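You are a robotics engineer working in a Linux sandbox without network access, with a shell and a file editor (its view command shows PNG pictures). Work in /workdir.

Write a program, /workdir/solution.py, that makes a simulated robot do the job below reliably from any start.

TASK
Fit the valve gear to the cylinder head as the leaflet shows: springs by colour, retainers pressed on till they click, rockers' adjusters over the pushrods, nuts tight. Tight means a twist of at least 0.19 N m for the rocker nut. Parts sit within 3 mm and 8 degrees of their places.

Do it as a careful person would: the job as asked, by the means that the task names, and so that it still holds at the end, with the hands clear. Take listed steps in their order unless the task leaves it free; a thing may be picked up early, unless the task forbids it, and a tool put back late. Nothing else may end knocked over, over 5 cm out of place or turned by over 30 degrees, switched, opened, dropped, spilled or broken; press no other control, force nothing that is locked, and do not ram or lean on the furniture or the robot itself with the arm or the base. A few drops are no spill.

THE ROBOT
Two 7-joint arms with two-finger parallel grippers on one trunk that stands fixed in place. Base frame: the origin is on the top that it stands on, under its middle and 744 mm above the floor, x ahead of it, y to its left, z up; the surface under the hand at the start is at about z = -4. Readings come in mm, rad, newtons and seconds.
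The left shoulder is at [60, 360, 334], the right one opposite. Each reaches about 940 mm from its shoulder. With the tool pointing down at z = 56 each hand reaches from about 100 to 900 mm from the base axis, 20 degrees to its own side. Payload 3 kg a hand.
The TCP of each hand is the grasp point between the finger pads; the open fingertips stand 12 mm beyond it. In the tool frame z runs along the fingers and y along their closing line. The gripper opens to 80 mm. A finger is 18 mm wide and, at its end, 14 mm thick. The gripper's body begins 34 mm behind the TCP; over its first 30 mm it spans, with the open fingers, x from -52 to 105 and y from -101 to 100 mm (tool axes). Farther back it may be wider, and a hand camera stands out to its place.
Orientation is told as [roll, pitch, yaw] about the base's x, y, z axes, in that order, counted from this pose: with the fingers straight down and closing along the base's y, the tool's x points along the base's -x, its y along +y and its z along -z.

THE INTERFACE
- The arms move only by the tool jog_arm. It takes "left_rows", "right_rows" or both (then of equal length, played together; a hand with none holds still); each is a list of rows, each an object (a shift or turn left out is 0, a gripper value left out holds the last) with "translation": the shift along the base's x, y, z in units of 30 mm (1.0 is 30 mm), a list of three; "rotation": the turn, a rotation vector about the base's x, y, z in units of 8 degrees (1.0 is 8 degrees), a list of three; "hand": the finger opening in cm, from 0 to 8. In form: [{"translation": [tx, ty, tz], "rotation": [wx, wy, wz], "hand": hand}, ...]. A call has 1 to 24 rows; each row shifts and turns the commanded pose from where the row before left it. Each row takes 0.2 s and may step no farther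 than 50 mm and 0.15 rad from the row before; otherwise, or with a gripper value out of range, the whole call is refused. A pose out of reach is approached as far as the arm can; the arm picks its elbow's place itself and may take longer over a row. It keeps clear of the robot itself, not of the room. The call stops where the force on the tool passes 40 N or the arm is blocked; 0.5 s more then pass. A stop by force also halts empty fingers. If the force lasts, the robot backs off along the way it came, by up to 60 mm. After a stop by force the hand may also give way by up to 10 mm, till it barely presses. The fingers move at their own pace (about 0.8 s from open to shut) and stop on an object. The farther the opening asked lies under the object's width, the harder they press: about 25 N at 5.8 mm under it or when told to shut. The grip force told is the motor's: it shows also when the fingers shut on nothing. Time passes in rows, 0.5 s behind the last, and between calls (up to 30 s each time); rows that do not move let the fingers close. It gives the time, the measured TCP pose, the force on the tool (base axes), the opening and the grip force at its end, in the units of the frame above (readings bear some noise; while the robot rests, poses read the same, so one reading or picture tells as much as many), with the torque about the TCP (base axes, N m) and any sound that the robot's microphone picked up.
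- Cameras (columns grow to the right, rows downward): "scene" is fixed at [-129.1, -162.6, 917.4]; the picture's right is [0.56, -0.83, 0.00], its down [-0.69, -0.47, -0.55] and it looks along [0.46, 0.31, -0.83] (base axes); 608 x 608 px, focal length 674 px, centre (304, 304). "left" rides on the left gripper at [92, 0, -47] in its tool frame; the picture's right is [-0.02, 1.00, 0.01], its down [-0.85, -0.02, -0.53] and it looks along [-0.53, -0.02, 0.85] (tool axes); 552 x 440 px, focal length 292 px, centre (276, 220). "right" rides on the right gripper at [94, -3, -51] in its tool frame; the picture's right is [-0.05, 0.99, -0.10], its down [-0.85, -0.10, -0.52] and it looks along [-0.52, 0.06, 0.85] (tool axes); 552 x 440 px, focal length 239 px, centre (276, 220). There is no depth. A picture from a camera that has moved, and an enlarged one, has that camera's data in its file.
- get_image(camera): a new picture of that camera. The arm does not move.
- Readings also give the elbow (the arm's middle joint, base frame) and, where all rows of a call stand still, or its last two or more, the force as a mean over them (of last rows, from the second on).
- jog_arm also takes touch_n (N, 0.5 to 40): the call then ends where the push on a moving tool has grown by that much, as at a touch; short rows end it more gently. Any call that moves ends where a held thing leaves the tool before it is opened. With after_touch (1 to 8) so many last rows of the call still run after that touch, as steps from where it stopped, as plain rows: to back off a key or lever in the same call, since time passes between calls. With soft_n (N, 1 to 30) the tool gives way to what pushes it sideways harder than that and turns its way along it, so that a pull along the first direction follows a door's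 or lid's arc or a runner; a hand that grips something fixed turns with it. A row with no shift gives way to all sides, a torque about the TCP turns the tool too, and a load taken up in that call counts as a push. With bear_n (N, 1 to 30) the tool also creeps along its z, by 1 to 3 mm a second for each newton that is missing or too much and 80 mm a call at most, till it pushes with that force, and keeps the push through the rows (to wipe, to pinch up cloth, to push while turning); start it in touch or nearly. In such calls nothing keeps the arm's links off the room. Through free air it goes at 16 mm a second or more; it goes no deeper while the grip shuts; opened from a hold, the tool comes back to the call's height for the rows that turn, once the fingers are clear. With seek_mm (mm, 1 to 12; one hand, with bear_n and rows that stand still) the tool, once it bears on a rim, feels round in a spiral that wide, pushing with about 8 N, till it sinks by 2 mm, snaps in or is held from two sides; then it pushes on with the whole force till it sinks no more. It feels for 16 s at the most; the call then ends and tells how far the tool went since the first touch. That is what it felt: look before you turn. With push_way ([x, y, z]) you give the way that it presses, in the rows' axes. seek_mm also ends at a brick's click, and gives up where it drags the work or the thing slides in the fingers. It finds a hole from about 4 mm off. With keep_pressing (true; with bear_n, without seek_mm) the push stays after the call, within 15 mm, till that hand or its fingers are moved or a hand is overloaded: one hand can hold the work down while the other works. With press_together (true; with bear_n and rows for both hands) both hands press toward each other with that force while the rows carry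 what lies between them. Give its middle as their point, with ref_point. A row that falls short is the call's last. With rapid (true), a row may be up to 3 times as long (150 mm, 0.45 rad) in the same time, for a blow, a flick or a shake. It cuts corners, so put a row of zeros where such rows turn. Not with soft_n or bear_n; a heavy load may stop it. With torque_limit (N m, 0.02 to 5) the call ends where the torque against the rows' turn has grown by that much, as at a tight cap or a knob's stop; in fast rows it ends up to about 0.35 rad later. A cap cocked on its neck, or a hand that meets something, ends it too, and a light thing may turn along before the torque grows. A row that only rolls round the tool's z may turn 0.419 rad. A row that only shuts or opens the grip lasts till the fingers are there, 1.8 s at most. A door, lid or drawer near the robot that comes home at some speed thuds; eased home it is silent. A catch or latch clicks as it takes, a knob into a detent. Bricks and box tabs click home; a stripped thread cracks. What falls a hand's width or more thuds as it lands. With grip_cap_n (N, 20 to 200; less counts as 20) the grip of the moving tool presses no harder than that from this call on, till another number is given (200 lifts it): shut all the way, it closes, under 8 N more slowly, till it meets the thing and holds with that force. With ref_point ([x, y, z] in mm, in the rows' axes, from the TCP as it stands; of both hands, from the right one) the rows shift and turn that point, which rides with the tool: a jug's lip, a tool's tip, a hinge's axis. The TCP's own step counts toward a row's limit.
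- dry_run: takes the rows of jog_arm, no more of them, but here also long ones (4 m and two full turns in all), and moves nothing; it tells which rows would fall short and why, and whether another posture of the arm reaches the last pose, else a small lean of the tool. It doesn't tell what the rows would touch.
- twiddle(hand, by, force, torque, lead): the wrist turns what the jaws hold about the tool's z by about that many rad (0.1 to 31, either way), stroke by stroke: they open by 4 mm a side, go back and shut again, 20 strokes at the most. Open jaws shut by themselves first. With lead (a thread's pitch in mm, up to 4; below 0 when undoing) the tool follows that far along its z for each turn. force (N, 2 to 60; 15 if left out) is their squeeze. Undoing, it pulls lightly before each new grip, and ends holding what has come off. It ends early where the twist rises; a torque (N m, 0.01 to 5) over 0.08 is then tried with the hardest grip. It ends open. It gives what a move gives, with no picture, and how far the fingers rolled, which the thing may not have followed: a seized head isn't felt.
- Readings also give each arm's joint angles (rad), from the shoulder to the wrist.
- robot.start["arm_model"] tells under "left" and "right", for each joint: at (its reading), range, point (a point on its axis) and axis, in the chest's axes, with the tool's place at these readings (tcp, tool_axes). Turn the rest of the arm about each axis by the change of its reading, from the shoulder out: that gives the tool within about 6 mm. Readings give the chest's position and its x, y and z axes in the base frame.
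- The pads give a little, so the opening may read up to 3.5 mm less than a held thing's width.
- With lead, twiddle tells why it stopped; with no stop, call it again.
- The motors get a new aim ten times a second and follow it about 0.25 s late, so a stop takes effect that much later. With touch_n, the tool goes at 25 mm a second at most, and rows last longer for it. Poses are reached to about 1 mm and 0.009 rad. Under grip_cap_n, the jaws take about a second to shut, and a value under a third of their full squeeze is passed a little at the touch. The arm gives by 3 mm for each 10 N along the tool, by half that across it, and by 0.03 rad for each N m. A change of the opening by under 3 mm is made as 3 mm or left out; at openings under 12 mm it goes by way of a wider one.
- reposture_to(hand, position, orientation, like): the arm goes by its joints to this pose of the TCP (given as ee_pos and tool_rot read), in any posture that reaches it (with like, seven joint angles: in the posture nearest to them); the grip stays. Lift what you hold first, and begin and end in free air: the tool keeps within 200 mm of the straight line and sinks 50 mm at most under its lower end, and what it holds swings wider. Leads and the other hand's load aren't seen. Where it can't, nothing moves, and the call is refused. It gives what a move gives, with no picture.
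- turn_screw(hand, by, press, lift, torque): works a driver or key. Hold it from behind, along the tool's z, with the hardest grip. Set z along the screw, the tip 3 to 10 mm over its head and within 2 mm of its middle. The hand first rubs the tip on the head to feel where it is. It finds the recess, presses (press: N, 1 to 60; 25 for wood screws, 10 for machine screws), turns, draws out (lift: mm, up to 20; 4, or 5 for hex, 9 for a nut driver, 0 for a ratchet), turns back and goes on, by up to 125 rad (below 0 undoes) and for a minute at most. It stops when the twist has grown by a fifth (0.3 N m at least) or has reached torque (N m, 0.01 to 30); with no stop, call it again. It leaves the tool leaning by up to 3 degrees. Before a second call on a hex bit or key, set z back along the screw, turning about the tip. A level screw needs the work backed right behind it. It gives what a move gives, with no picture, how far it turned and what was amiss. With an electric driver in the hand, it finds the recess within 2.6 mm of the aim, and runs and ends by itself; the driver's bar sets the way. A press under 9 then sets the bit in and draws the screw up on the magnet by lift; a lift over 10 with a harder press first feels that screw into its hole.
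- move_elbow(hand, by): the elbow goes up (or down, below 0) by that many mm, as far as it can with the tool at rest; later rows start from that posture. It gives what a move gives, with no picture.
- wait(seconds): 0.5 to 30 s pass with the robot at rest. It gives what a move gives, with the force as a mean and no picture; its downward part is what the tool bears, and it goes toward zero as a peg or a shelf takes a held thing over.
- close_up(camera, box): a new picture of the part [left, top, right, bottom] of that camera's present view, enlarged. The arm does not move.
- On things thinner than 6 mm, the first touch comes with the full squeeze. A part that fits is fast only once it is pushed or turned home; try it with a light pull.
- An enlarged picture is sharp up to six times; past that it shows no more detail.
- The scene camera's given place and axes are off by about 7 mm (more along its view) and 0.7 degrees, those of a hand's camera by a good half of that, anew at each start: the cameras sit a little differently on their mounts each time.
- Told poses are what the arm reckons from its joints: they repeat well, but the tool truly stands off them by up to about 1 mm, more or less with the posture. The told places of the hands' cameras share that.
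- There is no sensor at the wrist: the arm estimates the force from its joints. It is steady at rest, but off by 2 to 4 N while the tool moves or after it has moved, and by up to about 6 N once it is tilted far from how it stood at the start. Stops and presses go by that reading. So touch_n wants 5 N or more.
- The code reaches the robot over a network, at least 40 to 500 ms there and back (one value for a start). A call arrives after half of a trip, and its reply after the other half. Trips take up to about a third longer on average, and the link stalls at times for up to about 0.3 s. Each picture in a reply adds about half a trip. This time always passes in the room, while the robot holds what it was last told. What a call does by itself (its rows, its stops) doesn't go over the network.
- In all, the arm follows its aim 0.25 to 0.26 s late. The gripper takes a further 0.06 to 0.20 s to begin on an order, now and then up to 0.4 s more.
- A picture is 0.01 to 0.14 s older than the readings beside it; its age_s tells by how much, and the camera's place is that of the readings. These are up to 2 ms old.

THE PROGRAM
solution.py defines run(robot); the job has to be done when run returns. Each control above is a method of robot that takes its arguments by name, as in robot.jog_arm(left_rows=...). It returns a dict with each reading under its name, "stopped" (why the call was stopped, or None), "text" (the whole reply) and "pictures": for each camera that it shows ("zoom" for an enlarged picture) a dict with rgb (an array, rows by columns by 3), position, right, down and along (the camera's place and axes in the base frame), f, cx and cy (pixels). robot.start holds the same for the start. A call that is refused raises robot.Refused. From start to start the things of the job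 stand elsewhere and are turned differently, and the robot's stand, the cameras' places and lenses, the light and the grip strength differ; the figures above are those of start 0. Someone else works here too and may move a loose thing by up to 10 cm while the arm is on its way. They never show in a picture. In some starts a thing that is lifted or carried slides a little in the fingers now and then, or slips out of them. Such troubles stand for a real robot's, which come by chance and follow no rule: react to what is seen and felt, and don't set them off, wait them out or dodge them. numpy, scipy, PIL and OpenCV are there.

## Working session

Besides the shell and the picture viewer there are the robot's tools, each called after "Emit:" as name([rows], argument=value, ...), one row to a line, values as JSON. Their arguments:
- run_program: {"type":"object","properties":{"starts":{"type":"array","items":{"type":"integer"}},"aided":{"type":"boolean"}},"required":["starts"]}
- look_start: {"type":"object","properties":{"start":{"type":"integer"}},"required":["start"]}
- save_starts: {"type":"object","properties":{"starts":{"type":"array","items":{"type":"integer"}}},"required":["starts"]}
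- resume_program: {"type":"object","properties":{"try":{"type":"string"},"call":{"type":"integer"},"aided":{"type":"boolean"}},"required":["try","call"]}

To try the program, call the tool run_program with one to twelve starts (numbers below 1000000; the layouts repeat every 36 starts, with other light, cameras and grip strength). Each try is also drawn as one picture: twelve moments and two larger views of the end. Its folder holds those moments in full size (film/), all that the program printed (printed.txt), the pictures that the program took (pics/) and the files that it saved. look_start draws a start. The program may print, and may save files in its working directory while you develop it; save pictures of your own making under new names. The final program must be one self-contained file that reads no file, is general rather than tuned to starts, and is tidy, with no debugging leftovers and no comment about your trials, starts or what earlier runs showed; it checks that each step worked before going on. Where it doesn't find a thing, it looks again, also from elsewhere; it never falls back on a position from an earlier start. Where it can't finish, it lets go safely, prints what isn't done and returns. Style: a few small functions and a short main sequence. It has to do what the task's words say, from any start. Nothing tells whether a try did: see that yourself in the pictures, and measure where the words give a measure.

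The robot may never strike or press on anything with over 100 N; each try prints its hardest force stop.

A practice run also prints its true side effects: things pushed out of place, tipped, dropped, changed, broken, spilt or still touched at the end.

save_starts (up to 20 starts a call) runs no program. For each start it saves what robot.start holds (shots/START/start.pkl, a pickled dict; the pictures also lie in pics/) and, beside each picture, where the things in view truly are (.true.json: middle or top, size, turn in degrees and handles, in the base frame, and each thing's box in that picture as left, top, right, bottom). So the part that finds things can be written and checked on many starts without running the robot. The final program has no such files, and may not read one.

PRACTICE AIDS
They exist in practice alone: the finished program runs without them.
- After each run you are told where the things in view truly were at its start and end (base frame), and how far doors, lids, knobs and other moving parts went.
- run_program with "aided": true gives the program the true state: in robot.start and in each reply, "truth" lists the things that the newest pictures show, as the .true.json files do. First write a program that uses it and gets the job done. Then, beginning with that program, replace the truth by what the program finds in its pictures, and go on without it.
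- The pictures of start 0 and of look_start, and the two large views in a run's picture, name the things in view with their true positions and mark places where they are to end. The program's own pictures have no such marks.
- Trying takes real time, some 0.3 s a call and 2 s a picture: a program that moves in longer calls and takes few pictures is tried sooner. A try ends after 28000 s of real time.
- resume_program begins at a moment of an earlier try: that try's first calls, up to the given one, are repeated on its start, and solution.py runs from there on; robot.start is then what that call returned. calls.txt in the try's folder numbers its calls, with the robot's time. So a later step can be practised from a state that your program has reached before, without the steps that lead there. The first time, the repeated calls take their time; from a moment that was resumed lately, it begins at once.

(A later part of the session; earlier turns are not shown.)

```bash
cd /workdir; python3 -c "
from PIL import Image
for g in range(3,10):
    W=Image.new('RGB',(608*2,608*2))
    for i in range(4):
        W.paste(Image.open(f'shots/{g*4+i}/pics/000_scene.png'),(608*(i%2),608*(i//2)))
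    W.save(f'view/s{g}.png')
import json,pickle
for s in list(range(40))+[72,73]:
    d=json.load(open(f'shots/{s}/pics/000_scene.true.json'))
    p=pickle.load(open(f'shots/{s}/start.pkl','rb'))
    T=d['things']
    h=[t for t in T if t['name']=='cylinder head'][0]
    print(s,len(T),h['centre'],h['size'],h['yaw'],h['foot_top_z'],[(t['name'][-8:],[int(v) for v in t['centre']],t['tilt']) for t in T if t['tilt']>2])
"
```

```text
0 16 [304.0, 198.0, 62.0] [229.0, 118.0, 108.0] -93.0 [7.0, 116.0] []
1 16 [298.0, 130.0, 64.0] [253.0, 131.0, 119.0] -92.0 [4.0, 123.0] [('cker arm', [168, -192, 9], 35)]
2 16 [287.0, 134.0, 70.0] [251.0, 130.0, 119.0] -91.0 [11.0, 129.0] [('cker arm', [152, -37, 9], 90)]
3 16 [284.0, 94.0, 67.0] [243.0, 126.0, 115.0] -26.0 [10.0, 125.0] [('cker arm', [144, -17, 11], 5), ('cker arm', [317, -317, 11], 85), ('retainer', [285, 487, 10], 47)]
4 16 [293.0, 71.0, 65.0] [240.0, 124.0, 113.0] -91.0 [9.0, 122.0] []
5 16 [341.0, 120.0, 71.0] [265.0, 137.0, 125.0] -102.0 [9.0, 134.0] [('cker arm', [165, -100, 11], 90)]
6 16 [283.0, -123.0, 70.0] [265.0, 137.0, 125.0] -76.0 [8.0, 132.0] [('cker arm', [531, -345, 10], 7)]
7 16 [327.0, 217.0, 63.0] [228.0, 118.0, 107.0] -94.0 [9.0, 117.0] [('cker arm', [213, -86, 12], 46)]
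8 16 [296.0, 40.0, 73.0] [262.0, 135.0, 124.0] -94.0 [11.0, 135.0] []
9 16 [308.0, -119.0, 69.0] [261.0, 135.0, 123.0] -80.0 [7.0, 130.0] [('cker arm', [239, -453, 6], 90)]
10 16 [264.0, 85.0, 69.0] [257.0, 133.0, 121.0] -88.0 [8.0, 130.0] [('cker arm', [152, -2, 10], 87), ('cker arm', [324, -305, 11], 9)]
11 16 [263.0, 110.0, 73.0] [263.0, 136.0, 124.0] -90.0 [11.0, 135.0] [('cker arm', [149, -63, 16], 47), ('cker arm', [143, 24, 13], 88)]
12 16 [330.0, 59.0, 61.0] [250.0, 129.0, 118.0] -92.0 [2.0, 120.0] []
13 16 [254.0, 143.0, 63.0] [248.0, 128.0, 117.0] -77.0 [5.0, 122.0] [('cker arm', [165, -269, 1], 173), ('cker arm', [465, -90, 6], 10)]
14 16 [300.0, 138.0, 67.0] [239.0, 123.0, 113.0] -101.0 [11.0, 123.0] []
15 16 [318.0, -65.0, 70.0] [258.0, 133.0, 122.0] -81.0 [9.0, 131.0] [('cker arm', [555, -357, 8], 90)]
16 16 [315.0, 89.0, 60.0] [230.0, 119.0, 109.0] -85.0 [5.0, 114.0] [('cker arm', [503, -204, 3], 90)]
17 16 [322.0, -172.0, 68.0] [242.0, 125.0, 114.0] -73.0 [11.0, 125.0] [('cker arm', [265, -484, 13], 11), ('cker arm', [586, -526, 10], 90), ('retainer', [147, 199, 4], 180)]
18 16 [301.0, 81.0, 65.0] [245.0, 126.0, 116.0] -99.0 [7.0, 123.0] []
19 16 [312.0, 39.0, 65.0] [232.0, 120.0, 109.0] -98.0 [11.0, 120.0] [('cker arm', [439, -342, 12], 13)]
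20 16 [301.0, -85.0, 63.0] [232.0, 120.0, 109.0] -88.0 [8.0, 118.0] []
21 16 [310.0, -21.0, 63.0] [239.0, 123.0, 113.0] -96.0 [7.0, 120.0] [('cker arm', [222, -394, 11], 46)]
22 16 [333.0, -96.0, 70.0] [258.0, 133.0, 122.0] -76.0 [9.0, 130.0] []
23 16 [312.0, -104.0, 68.0] [239.0, 124.0, 113.0] -71.0 [11.0, 124.0] []
24 16 [305.0, 0.0, 69.0] [251.0, 130.0, 118.0] -87.0 [9.0, 128.0] [('cker arm', [498, -283, 16], 30)]
25 16 [317.0, 237.0, 72.0] [264.0, 136.0, 124.0] -93.0 [10.0, 134.0] [('cker arm', [357, -162, 16], 24)]
26 16 [323.0, -125.0, 62.0] [248.0, 128.0, 117.0] -161.0 [4.0, 121.0] [('cker arm', [521, -361, 6], 84)]
27 16 [309.0, -80.0, 69.0] [264.0, 136.0, 125.0] -85.0 [7.0, 131.0] [('cker arm', [212, -377, 9], 88), ('cker arm', [514, -376, 14], 20)]
28 16 [247.0, 16.0, 61.0] [236.0, 122.0, 111.0] 103.0 [5.0, 116.0] []
29 16 [333.0, -63.0, 61.0] [238.0, 123.0, 112.0] 15.0 [5.0, 117.0] [('cker arm', [211, -384, 7], 11)]
30 16 [278.0, -128.0, 63.0] [229.0, 118.0, 108.0] -26.0 [9.0, 117.0] []
31 16 [339.0, -179.0, 64.0] [229.0, 118.0, 108.0] -75.0 [10.0, 118.0] [('cker arm', [223, -283, 8], 90)]
32 16 [314.0, 134.0, 63.0] [228.0, 117.0, 107.0] -92.0 [10.0, 117.0] [('cker arm', [204, 18, 7], 90), ('cker arm', [522, -145, 11], 12)]
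33 16 [305.0, -106.0, 62.0] [251.0, 130.0, 119.0] -87.0 [2.0, 121.0] [('cker arm', [520, -349, 4], 7)]
34 16 [298.0, -29.0, 64.0] [227.0, 117.0, 107.0] -167.0 [10.0, 118.0] [('cker arm', [308, -483, 11], 10)]
35 16 [328.0, 6.0, 63.0] [239.0, 123.0, 113.0] -97.0 [7.0, 120.0] []
36 16 [304.0, 198.0, 62.0] [229.0, 118.0, 108.0] -93.0 [7.0, 116.0] []
37 16 [298.0, 130.0, 64.0] [253.0, 131.0, 119.0] -92.0 [4.0, 123.0] [('cker arm', [168, -192, 9], 35)]
38 16 [287.0, 134.0, 70.0] [251.0, 130.0, 119.0] -91.0 [11.0, 129.0] [('cker arm', [152, -37, 9], 90)]
39 16 [284.0, 94.0, 67.0] [243.0, 126.0, 115.0] -26.0 [10.0, 125.0] [('cker arm', [144, -17, 11], 5), ('cker arm', [317, -317, 11], 85), ('retainer', [285, 487, 10], 47)]
72 16 [304.0, 198.0, 62.0] [229.0, 118.0, 108.0] -93.0 [7.0, 116.0] []
73 16 [298.0, 130.0, 64.0] [253.0, 131.0, 119.0] -92.0 [4.0, 123.0] [('cker arm', [168, -192, 9], 35)]
```

View /workdir/view/s2.png

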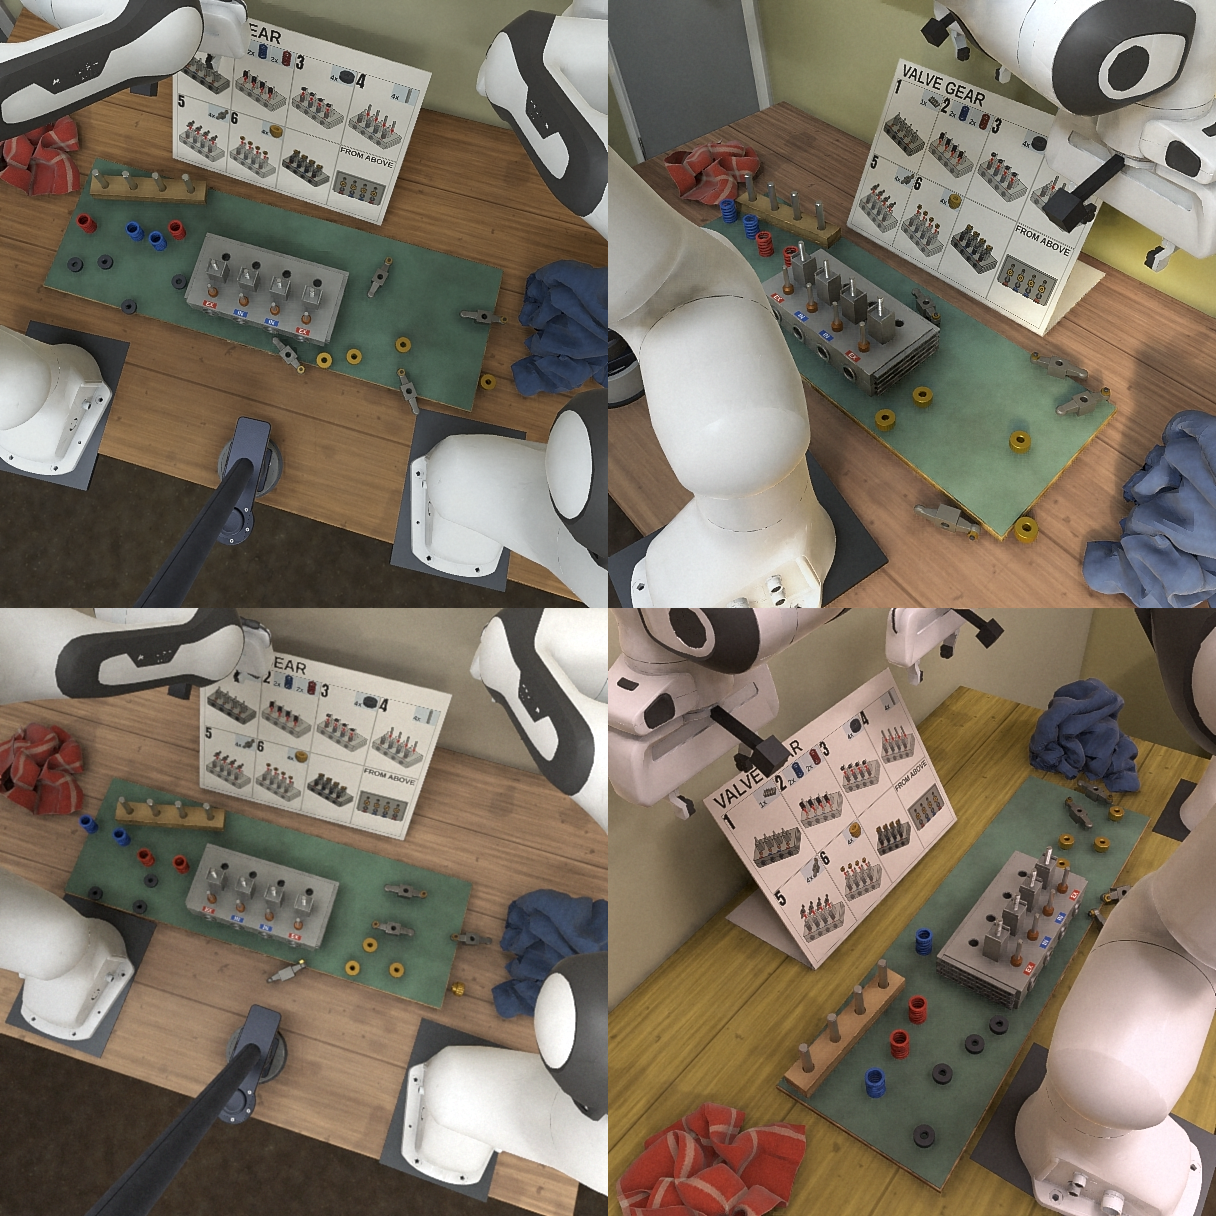

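View /workdir/view/s3.png

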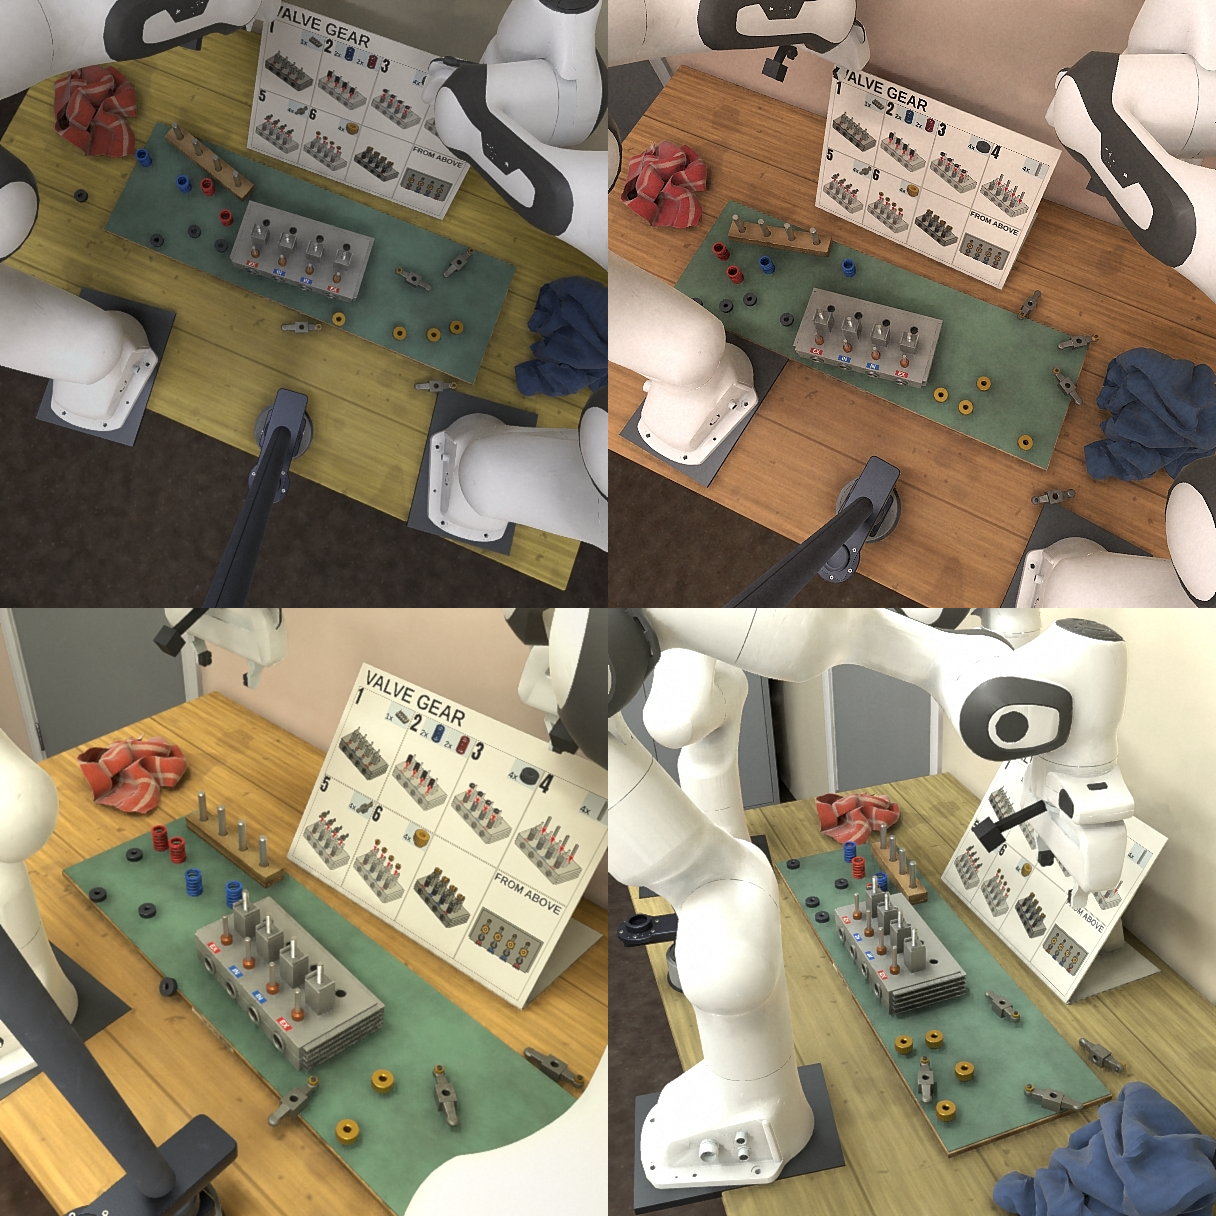

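View /workdir/view/s4.png

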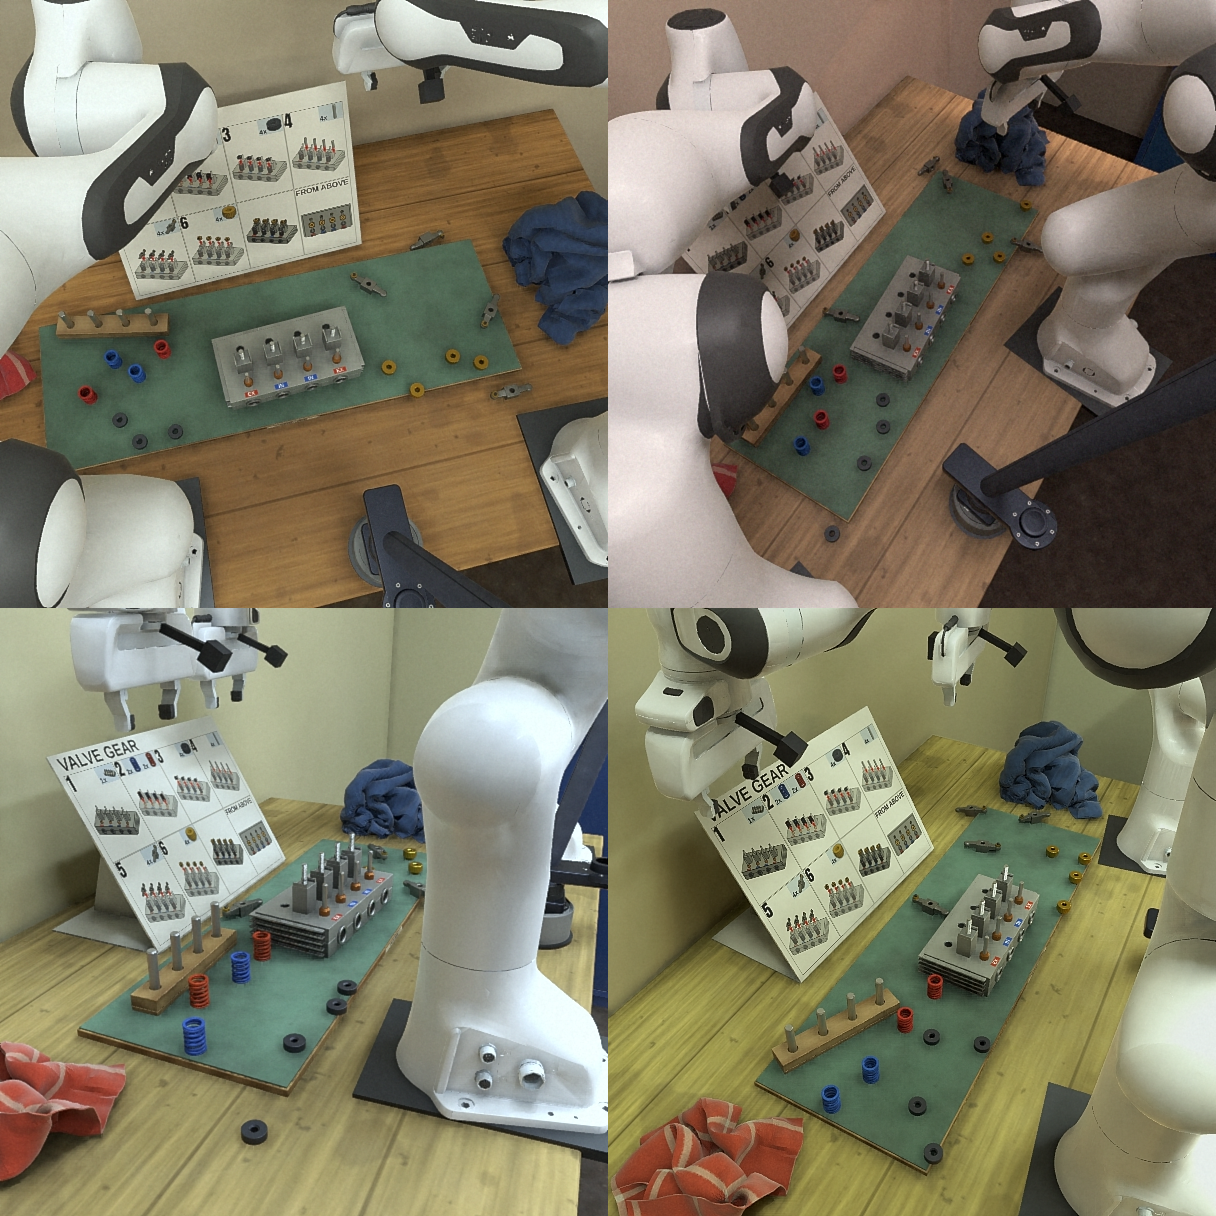

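View /workdir/view/s6.png

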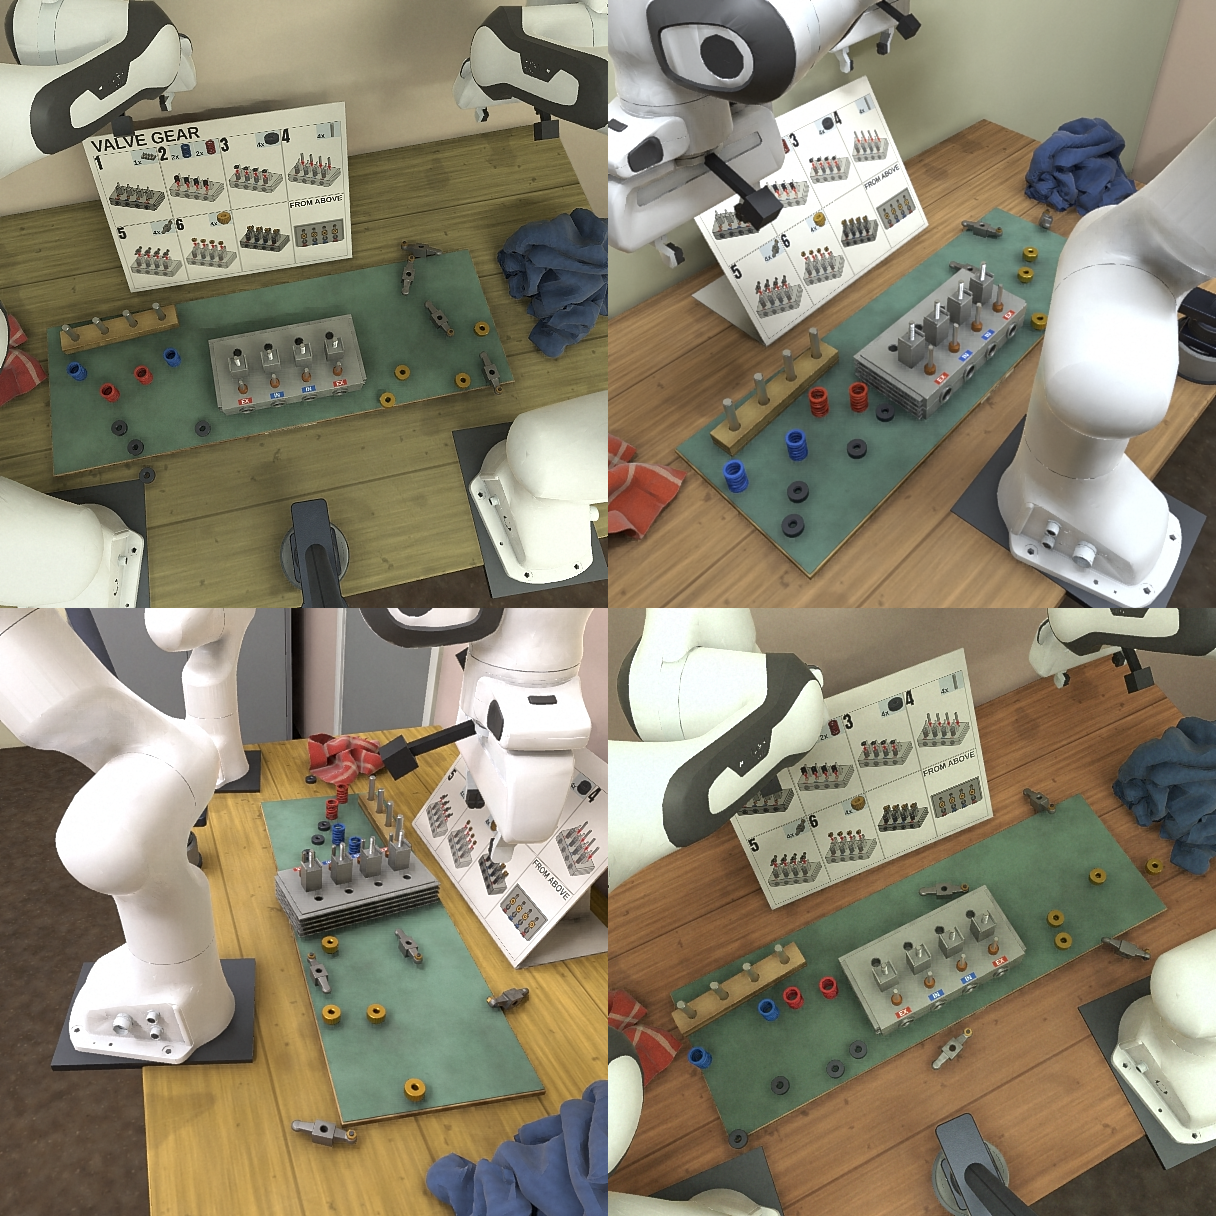

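View /workdir/view/s7.png

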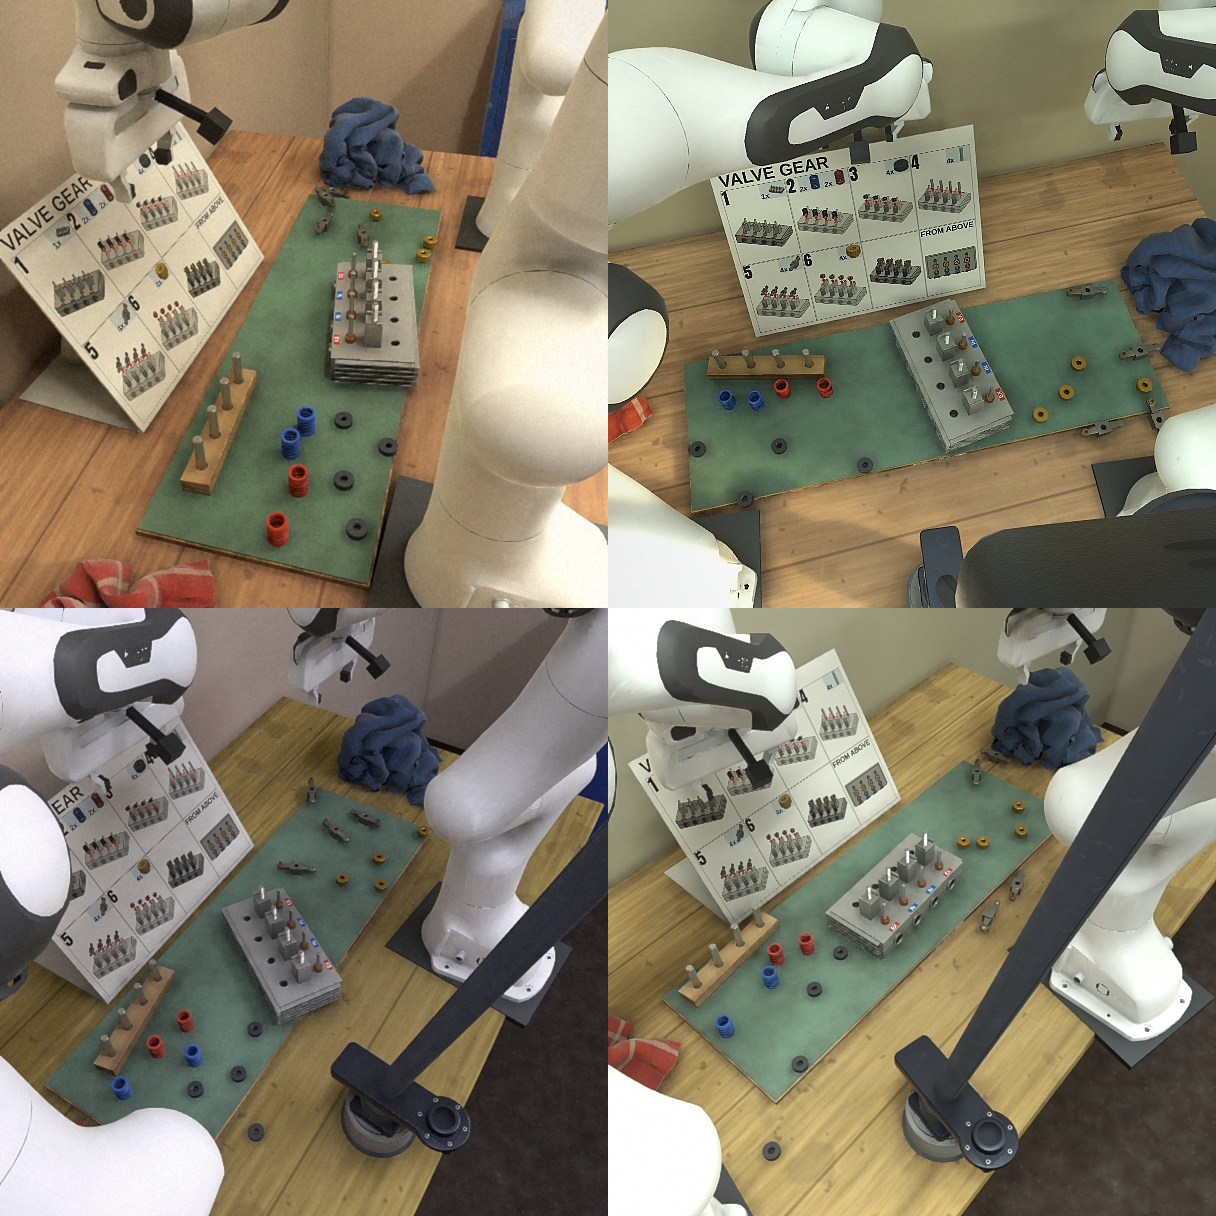

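```bash
cd /workdir; mkdir -p dev; cat > dev/base.py <<'EOF'
import numpy as np, cv2, pickle, json
from scipy.spatial.transform import Rotation as Rot
R0=np.diag([-1.,1.,-1.])
def Rz(a): return Rot.from_euler('z',a).as_matrix()
def Ry(a): return Rot.from_euler('y',a).as_matrix()
def Rx(a): return Rot.from_euler('x',a).as_matrix()
class B:
    def __init__(s,robot):
        s.r=robot; s.last=robot.start; s.n=0
    def pose(s,h):
        return np.array(s.last[h+'_ee_pos'],float), Rot.from_euler('xyz',s.last[h+'_tool_rot']).as_matrix()
    def jog(s,h,rows,**k):
        s.last=s.r.jog_arm(**{h+'_rows':rows},**k); return s.last
    def move(s,h,p,R=None,hand=None,step=40,rs=0.14,**k):
        p0,Ra=s.pose(h)
        if R is None: R=Ra
        d=np.array(p,float)-p0; w=Rot.from_matrix(R@Ra.T).as_rotvec()
        n=int(max(1,np.ceil(np.linalg.norm(d)/step),np.ceil(np.linalg.norm(w)/rs)))
        row={'translation':list(d/n/30),'rotation':list(np.degrees(w)/n/8)}
        if hand is not None: row['hand']=hand/10
        while n>0:
            o=s.jog(h,[row]*min(n,24),**k); n-=24
            if o['stopped']: print('STOP',o['stopped']); break
        return o
    def pic(s,cam,name,box=None):
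        o=s.r.get_image(camera=cam) if box is None else s.r.close_up(camera=cam,box=[int(v) for v in box])
        p=o['pictures'][cam if box is None else 'zoom']
        d=dict(p); d['truth']=o.get('truth'); d['read']={k:v for k,v in s.last.items() if k not in('pictures','truth')}
        pickle.dump(d,open(name+'.pkl','wb'))
        cv2.imwrite(name+'.png',p['rgb'][...,::-1])
        return p
    def brief(s,h,tag=''):
        o=s.last
        print(tag,'t',o['time_s'],'pos',o[h+'_ee_pos'],'rot',o[h+'_tool_rot'],'F',o[h+'_wrist_force'],'T',o[h+'_torque'],'gap',o[h+'_finger_gap'],o[h+'_grasp_force'],'stop',o['stopped'],[l for l in o['text'].split('\n') if not l.startswith(('left_','right_','chest','time_s'))])
def proj(p,X):
    d=np.asarray(X,float)-p['position']; z=d@np.array(p['along'])
    return np.stack([p['cx']+p['f']*(d@np.array(p['right']))/z,p['cy']+p['f']*(d@np.array(p['down']))/z],-1)
EOF
cat > dev/e1.py <<'EOF'
def run(robot):
    b=B(robot)
    print(robot.start.keys()); print(robot.start['truth'])
    p=b.pic('scene','leaf',[240,20,530,310]); print({k:v for k,v in p.items() if k!='rgb'},p['rgb'].shape)
    b.pic('scene','leaf1',[260,50,400,190])
    b.pic('scene','leaf2',[330,170,470,310])
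    b.pic('scene','head',[185,235,355,405])
    b.pic('scene','parts',[280,365,380,465])
    o=b.move('right',[400,-150,300]); print(o['text'],o.keys(),o['pictures'].keys())
    b.move('left',[330,198,230])
    p=b.pic('left','l1'); 
    p=b.pic('left','l1z',[100,50,450,330]);print({k:v for k,v in p.items() if k!='rgb'},p['rgb'].shape)
    b.move('left',[300,198,150])
    b.pic('left','l2')
    p=b.pic('left','l2z',[0,0,552,440]);print({k:v for k,v in p.items() if k!='rgb'},p['rgb'].shape)
    b.move('left',[304,260,150],Rz(-np.pi/2))
    b.pic('left','l3')
    b.move('right',[288,-111,70],Rz(np.radians(70)))
    b.pic('right','r1')
    b.pic('right','r1z',[176,140,376,340])
    b.pic('scene','sc')
EOF
cat dev/base.py dev/e1.py > solution.py
```

```text
(no output)
```

Emit:
run_program(starts=[0], aided=true)

```text
start 0: the program ran to its end; ended at 18 s after 18 calls; force stops 0; side effects: none; picture: runs/004_start0/film.png
truly, at the start (base frame, mm): cylinder head middle [304.0, 198.0, 62.0], turned -93.0 degrees; red valve spring middle [343.0, 437.0, 23.0], turned 136.0 degrees; pushrod middle [428.0, 375.0, 44.0], turned -155.0 degrees; rocker arm middle [433.0, 14.0, 18.0], turned -5.0 degrees; blue valve spring middle [345.0, 577.0, 23.0], turned 102.0 degrees; pushrod middle [421.0, 421.0, 44.0], turned -40.0 degrees; rocker arm middle [288.0, -111.0, 18.0], turned 70.0 degrees; blue valve spring middle [356.0, 405.0, 23.0], turned 26.0 degrees; pushrod middle [413.0, 467.0, 44.0], turned 107.0 degrees; rocker arm middle [198.0, 44.0, 18.0], turned -38.0 degrees; red valve spring middle [367.0, 471.0, 23.0], turned -150.0 degrees; pushrod middle [406.0, 513.0, 44.0], turned 33.0 degrees; rocker arm middle [412.0, -168.0, 18.0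], turned -144.0 degrees; spring retainer middle [344.0, 631.0, 0.0], turned -122.0 degrees; rocker nut middle [255.0, 49.0, 16.0], turned -142.0 degrees; spring retainer middle [288.0, 494.0, 12.0], turned -97.0 degrees
truly, at the end (base frame, mm): cylinder head middle [304.0, 198.0, 62.0], turned -93.0 degrees; red valve spring middle [343.0, 437.0, 23.0], turned 136.0 degrees; rocker arm middle [433.0, 14.0, 18.0], turned -5.0 degrees; blue valve spring middle [345.0, 577.0, 23.0], turned 102.0 degrees; rocker arm middle [288.0, -111.0, 18.0], turned 70.0 degrees; rocker arm middle [198.0, 44.0, 18.0], turned -38.0 degrees; rocker arm middle [412.0, -168.0, 18.0], turned -144.0 degrees; spring retainer middle [344.0, 631.0, 0.0], turned -122.0 degrees; rocker nut middle [255.0, 49.0, 16.0], turned -142.0 degrees; rocker nut middle [262.0, 3.0, 16.0], turned 47.0 degrees; rocker nut middle [202.0, -16.0, 16.0], turned 107.0 degrees; rocker nut middle [200.0, -210.0, 5.0], turned -30.0 degrees; valve gear board middle [327.0, 201.0, 2.0], turned -94.0 degrees; blue work t-shirt middle [346.0, -352.0, 40.0], its own corners (two of the hem, then the upper outer ends) [[343.0, -257.0, 0.0], [364.0, -363.0, -2.0], [222.0, -263.0, 8.0], [410.0, -287.0, -3.0]], the middle of its top edge [306.0, -460.0, 1.0], 12% lying open; pushrod rack middle [417.0, 444.0, 18.0], turned 99.0 degrees; valve gear leaflet middle [595.0, 195.0, 129.0], turned -93.0 degrees
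, {'name': 'rocker arm', 'centre': [412.0, -168.0, 18.0], 'size': [19.0, 73.0, 21.0], 'yaw': -144.0, 'tilt': 0, 'foot_top_z': [8.0, 29.0]}, {'name': 'spring retainer', 'centre': [344.0, 631.0, 0.0], 'size': [23.0, 23.0, 8.0], 'yaw': -122.0, 'tilt': 0, 'foot_top_z': [-4.0, 5.0]}, {'name': 'rocker nut', 'centre': [255.0, 49.0, 16.0], 'size': [23.0, 23.0, 17.0], 'yaw': -142.0, 'tilt': 0, 'foot_top_z': [8.0, 24.0]}, {'name': 'spring retainer', 'centre': [288.0, 494.0, 12.0], 'size': [23.0, 23.0, 8.0], 'yaw': -97.0, 'tilt': 0, 'foot_top_z': [8.0, 16.0]}]
{'position': array([-129.1, -162.6,  917.4]), 'right': array([ 0.5596, -0.8288,  0.    ]), 'down': array([-0.6915, -0.4669, -0.5513]), 'along': array([ 0.4569,  0.3085, -0.8343]), 'f': 1413.8, 'cx': 134.2, 'cy': 595.4, 'age_s': 0.078} (608, 608, 3)
time_s: 4.7
left_ee_pos: [387.1, 456.6, 271.5]
left_tool_rot: [0.0, 0.0, -0.002]
left_wrist_force: [0.2, 0.1, 0.0]
left_torque: [0.02, 0.04, 0.03]
left_finger_gap: 80.2
left_grasp_force: 0.0
left_joint angles: [-0.356, -0.578, 0.07, 2.793, 0.049, 0.925, -0.326]
left_elbow: [-34.9, 319.0, 644.0]
right_ee_pos: [399.2, -149.8, 299.8]
right_tool_rot: [0.004, -0.003, 0.0]
right_wrist_force: [-0.7, 0.9, -0.5]
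right_torque: [0.02, 0.09, 0.1]
right_finger_gap: 80.2
right_grasp_force: 0.0
right_joint angles: [0.534, -0.419, 0.019, 2.594, 0.012, 0.962, 0.546]
right_elbow: [12.9, -386.1, 656.0]
right joints allow a turn about the tool's z of: [2.269, -5.061]
chest position: [-0.1, -0.0, 334.1]
chest axes: [[1.0, 0.0, 0.0], [0.0, 1.0, 0.0], [0.0, 0.0, 1.0]] dict_keys(['stopped', 'text', 'time_s', 'left_ee_pos', 'left_tool_rot', 'left_wrist_force', 'left_torque', 'left_finger_gap', 'left_grasp_force', 'left_joint angles', 'left_elbow', 'right_ee_pos', 'right_tool_rot', 'right_wrist_force', 'right_torque', 'right_finger_gap', 'right_grasp_force', 'right_joint angles', 'right_elbow', "right joints allow a turn about the tool's z of", 'chest position', 'chest axes', 'truth', 'pictures']) dict_keys([])
{'position': array([238.4, 198.2, 277.1]), 'right': array([ 0.027 ,  0.9996, -0.0087]), 'down': array([ 0.8473, -0.0182,  0.5308]), 'along': array([ 0.5304, -0.0217, -0.8475]), 'f': 459.2, 'cx': 277.6, 'cy': 267.1, 'age_s': 0.026} (440, 552, 3)
{'position': array([209.7, 198. , 197.9]), 'right': array([ 0.0273,  0.9996, -0.0086]), 'down': array([ 0.8473, -0.0186,  0.5307]), 'along': array([ 0.5303, -0.0217, -0.8475]), 'f': 292.2, 'cx': 276.0, 'cy': 220.0, 'age_s': 0.042} (440, 552, 3)
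```

```bash
cd /workdir; ls runs/004_start0 runs/004_start0/*/ | head -70; cat runs/004_start0/calls.txt | cut -c1-200 | head; cat > dev/tile.py <<'EOF'
import sys
from PIL import Image
def tile(files,out,cols=2,scale=1.0):
    ims=[Image.open(f).convert('RGB') if isinstance(f,str) else Image.fromarray(f) for f in files]
    ims=[i.resize((int(i.width*scale),int(i.height*scale)),Image.LANCZOS) for i in ims]
    w=max(i.width for i in ims);h=max(i.height for i in ims)
    W=Image.new('RGB',(w*cols,h*((len(ims)+cols-1)//cols)))
    for k,i in enumerate(ims): W.paste(i,(w*(k%cols),h*(k//cols)))
    W.save(out)
if __name__=='__main__':
    tile(sys.argv[3:],'/workdir/view/t.png',int(sys.argv[1]),float(sys.argv[2]))
EOF
cd runs/004_start0; python3 ../../dev/tile.py 2 1 leaf1.png leaf2.png head.png parts.png; cp ../../view/t.png ../../view/t2.png;  python3 ../../dev/tile.py 3 1 l1.png l1z.png l2.png l3.png r1.png r1z.png
```

```text
runs/004_start0:
calls.txt
film
film.png
head.pkl
head.png
l1.pkl
l1.png
l1z.pkl
l1z.png
l2.pkl
l2.png
l2z.pkl
l2z.png
l3.pkl
l3.png
leaf.pkl
leaf.png
leaf1.pkl
leaf1.png
leaf2.pkl
leaf2.png
parts.pkl
parts.png
pics
printed.txt
r1.pkl
r1.png
r1z.pkl
r1z.png
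sc.pkl
sc.png
solution.py

runs/004_start0/film/:
00_0s.png
01_0s.png
02_7s.png
03_7s.png
04_7s.png
05_14s.png
06_14s.png
07_18s.png
08_18s.png
09_18s.png
10_18s.png
11_18s.png

runs/004_start0/pics/:
000_left.json
000_left.png
000_right.json
000_right.png
000_scene.json
000_scene.png
001_zoom.json
001_zoom.png
002_zoom.json
002_zoom.png
003_zoom.json
003_zoom.png
004_zoom.json
004_zoom.png
005_zoom.json
005_zoom.png
009_left.json
009_left.png
010_zoom.json
010_zoom.png
012_left.json
1 0.2 s close_up
2 0.7 s close_up
3 1.2 s close_up
4 1.7 s close_up
5 2.2 s close_up
6 4.7 s jog_arm
7 6.9 s jog_arm
8 7.2 s get_image
9 7.7 s close_up
10 9.4 s jog_arm
```

View /workdir/view/t2.png

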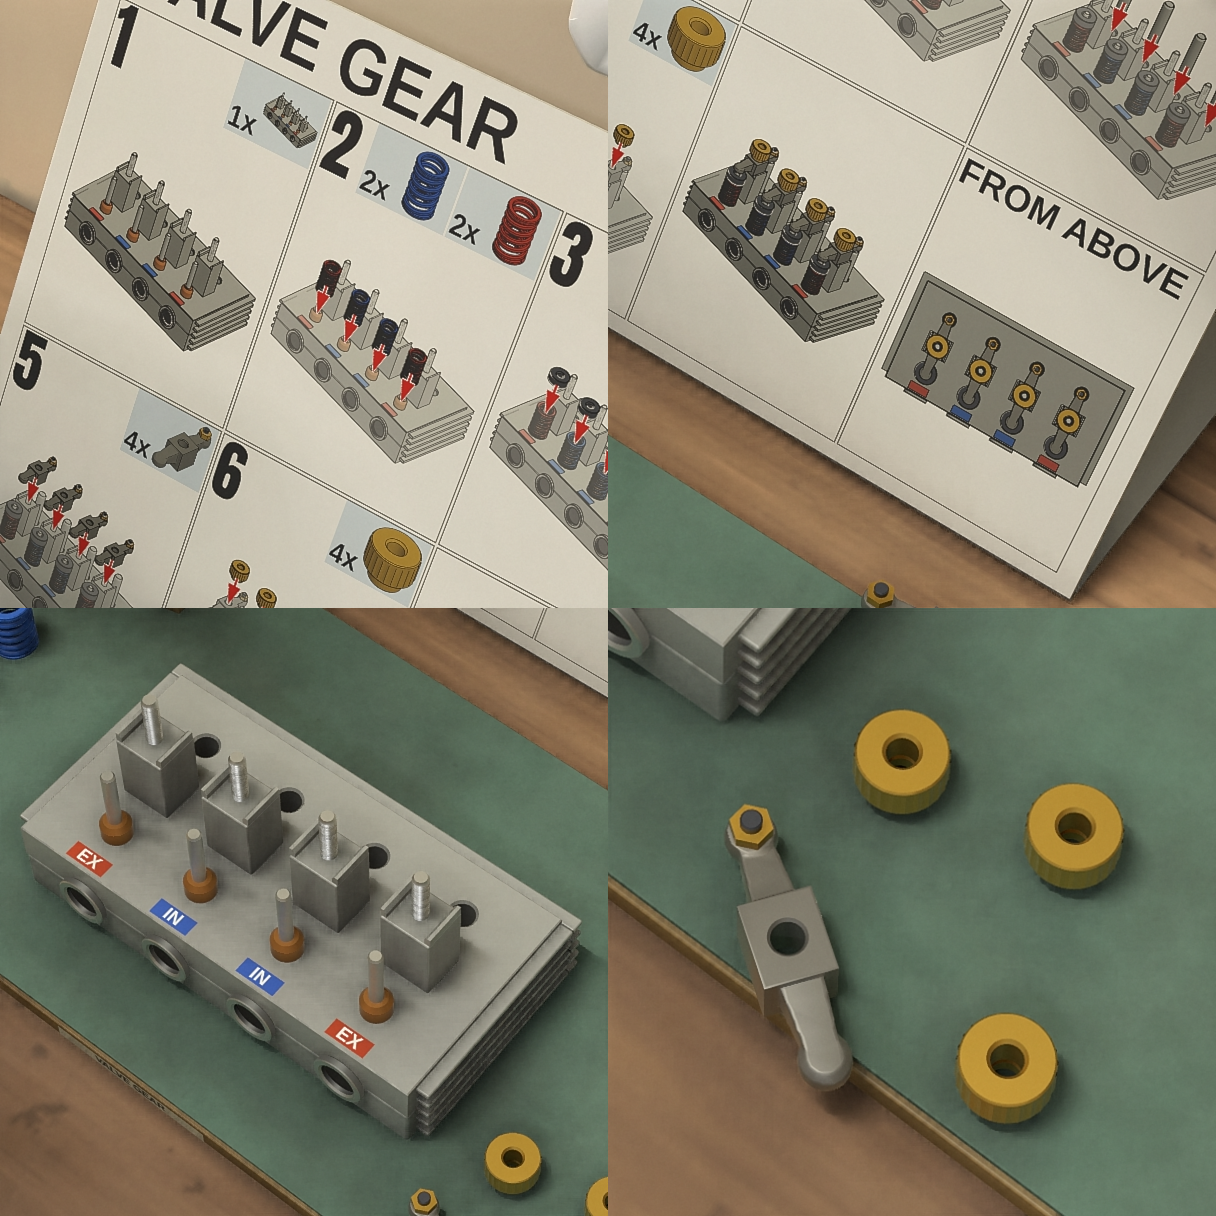

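View /workdir/view/t.png

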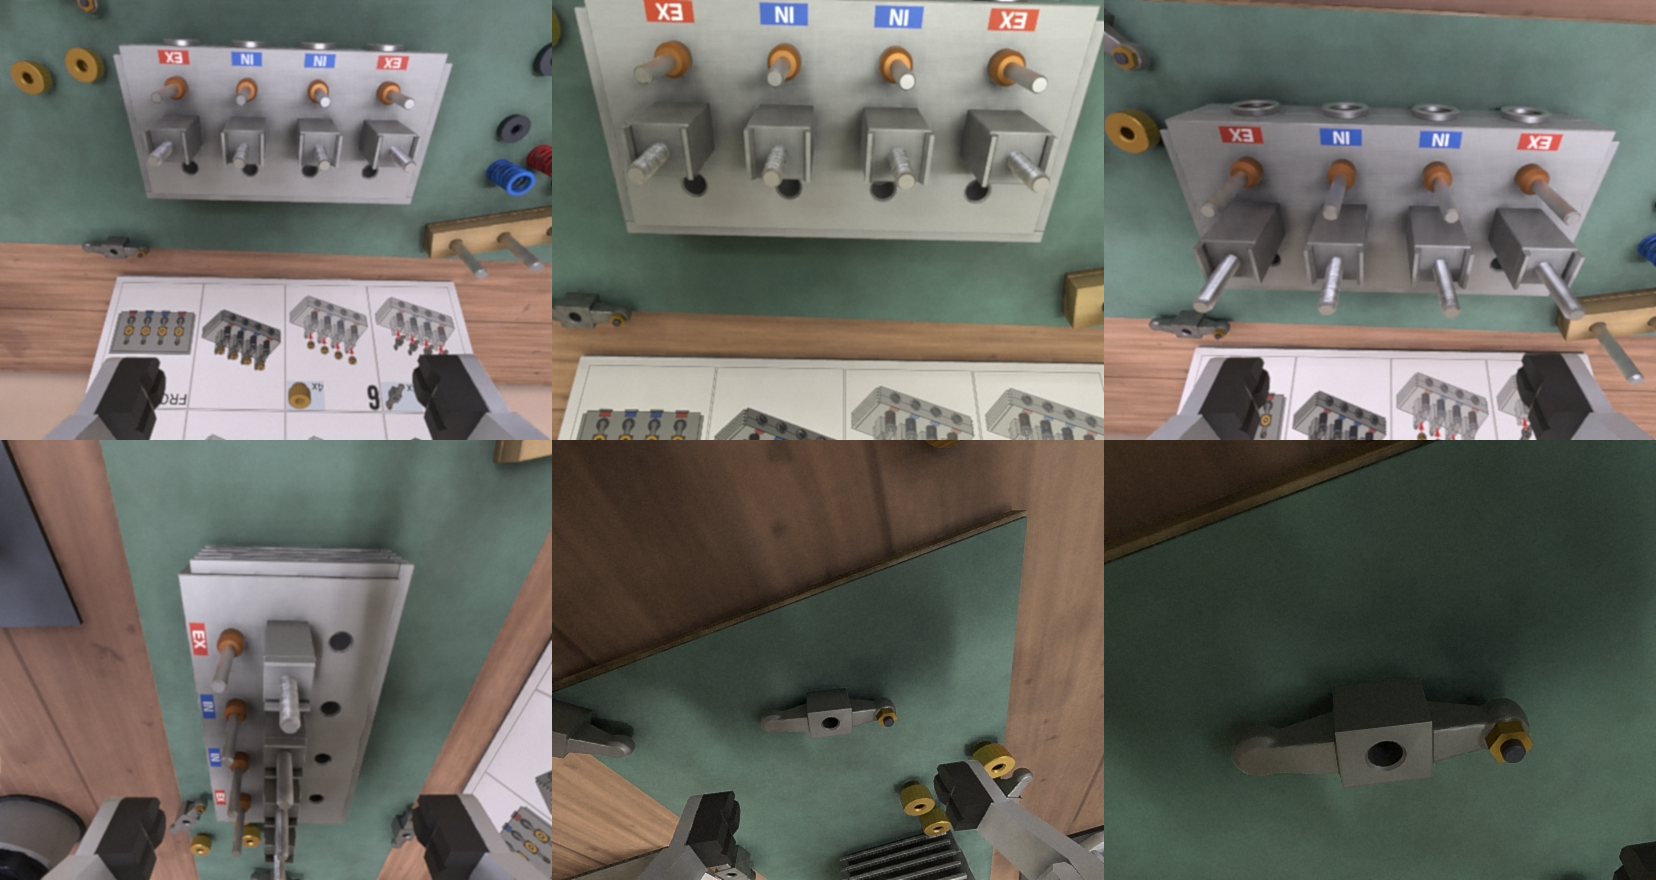

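```bash
cd /workdir; cat > dev/e2.py <<'EOF'
def run(robot):
    b=B(robot)
    b.move('right',[400,-250,300])
    C=np.array([304,198,60.])
    i=0
    for yaw,pitch,d in [(0,0,190),(0,.45,190),(-1.2,.45,190),(-1.57,0,200),(-1.0,-.2,200),(0,-.3,190),(1.0,0,190),(1.57,.45,210),(2.4,.3,190)]:
        R=Rz(yaw)@Ry(pitch)
        cam=C-R@np.array([.53,0,-.85])*d
        p=cam+R@np.array([92,0,-47.])
        p[2]=max(p[2],170)
        b.move('left',p,R); b.brief('left',str(p.round(1)))
        b.pic('left',f'h{i}'); i+=1
    b.move('left',[300,400,200],np.eye(3))
    for tgt in ([300,400,200],[300,400,150],[320,380,150]):
      for k in range(4):
        b.move('left',tgt,np.eye(3)); b.brief('left',str(tgt))
    for k in range(3):
        b.jog('left',[{}]); b.brief('left','zero')
    for k in range(6):
        b.jog('left',[{'translation':[0.01,0,0]}]); b.brief('left','+.3')
    for k in range(6):
        b.jog('left',[{'translation':[-0.01,0,0]}]); b.brief('left','-.3')
    # look at the left gripper with the right camera
    b.move('left',[330,100,260],np.eye(3),hand=30)
    R=Rz(np.pi/2)@Ry(-1.0)
    cam=np.array([330,-200,275.])
    b.move('right',cam+R@np.array([92,0,-47.]),R); b.brief('right')
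    p=b.pic('right','g0')
    c=proj(p,[330,100,290]); b.pic('right','g1',[c[0]-125,c[1]-100,c[0]+125,c[1]+100])
    b.move('left',[330,100,260],Rz(-np.pi/2))
    b.pic('right','g2',[c[0]-125,c[1]-100,c[0]+125,c[1]+100])
    c=proj(p,[330,100,270]);b.pic('right','g3',[c[0]-46,c[1]-37,c[0]+46,c[1]+37])
    b.pic('left','g4',[176,280,376,440])
EOF
cat dev/base.py dev/e2.py > solution.py
```

```text
(no output)
```

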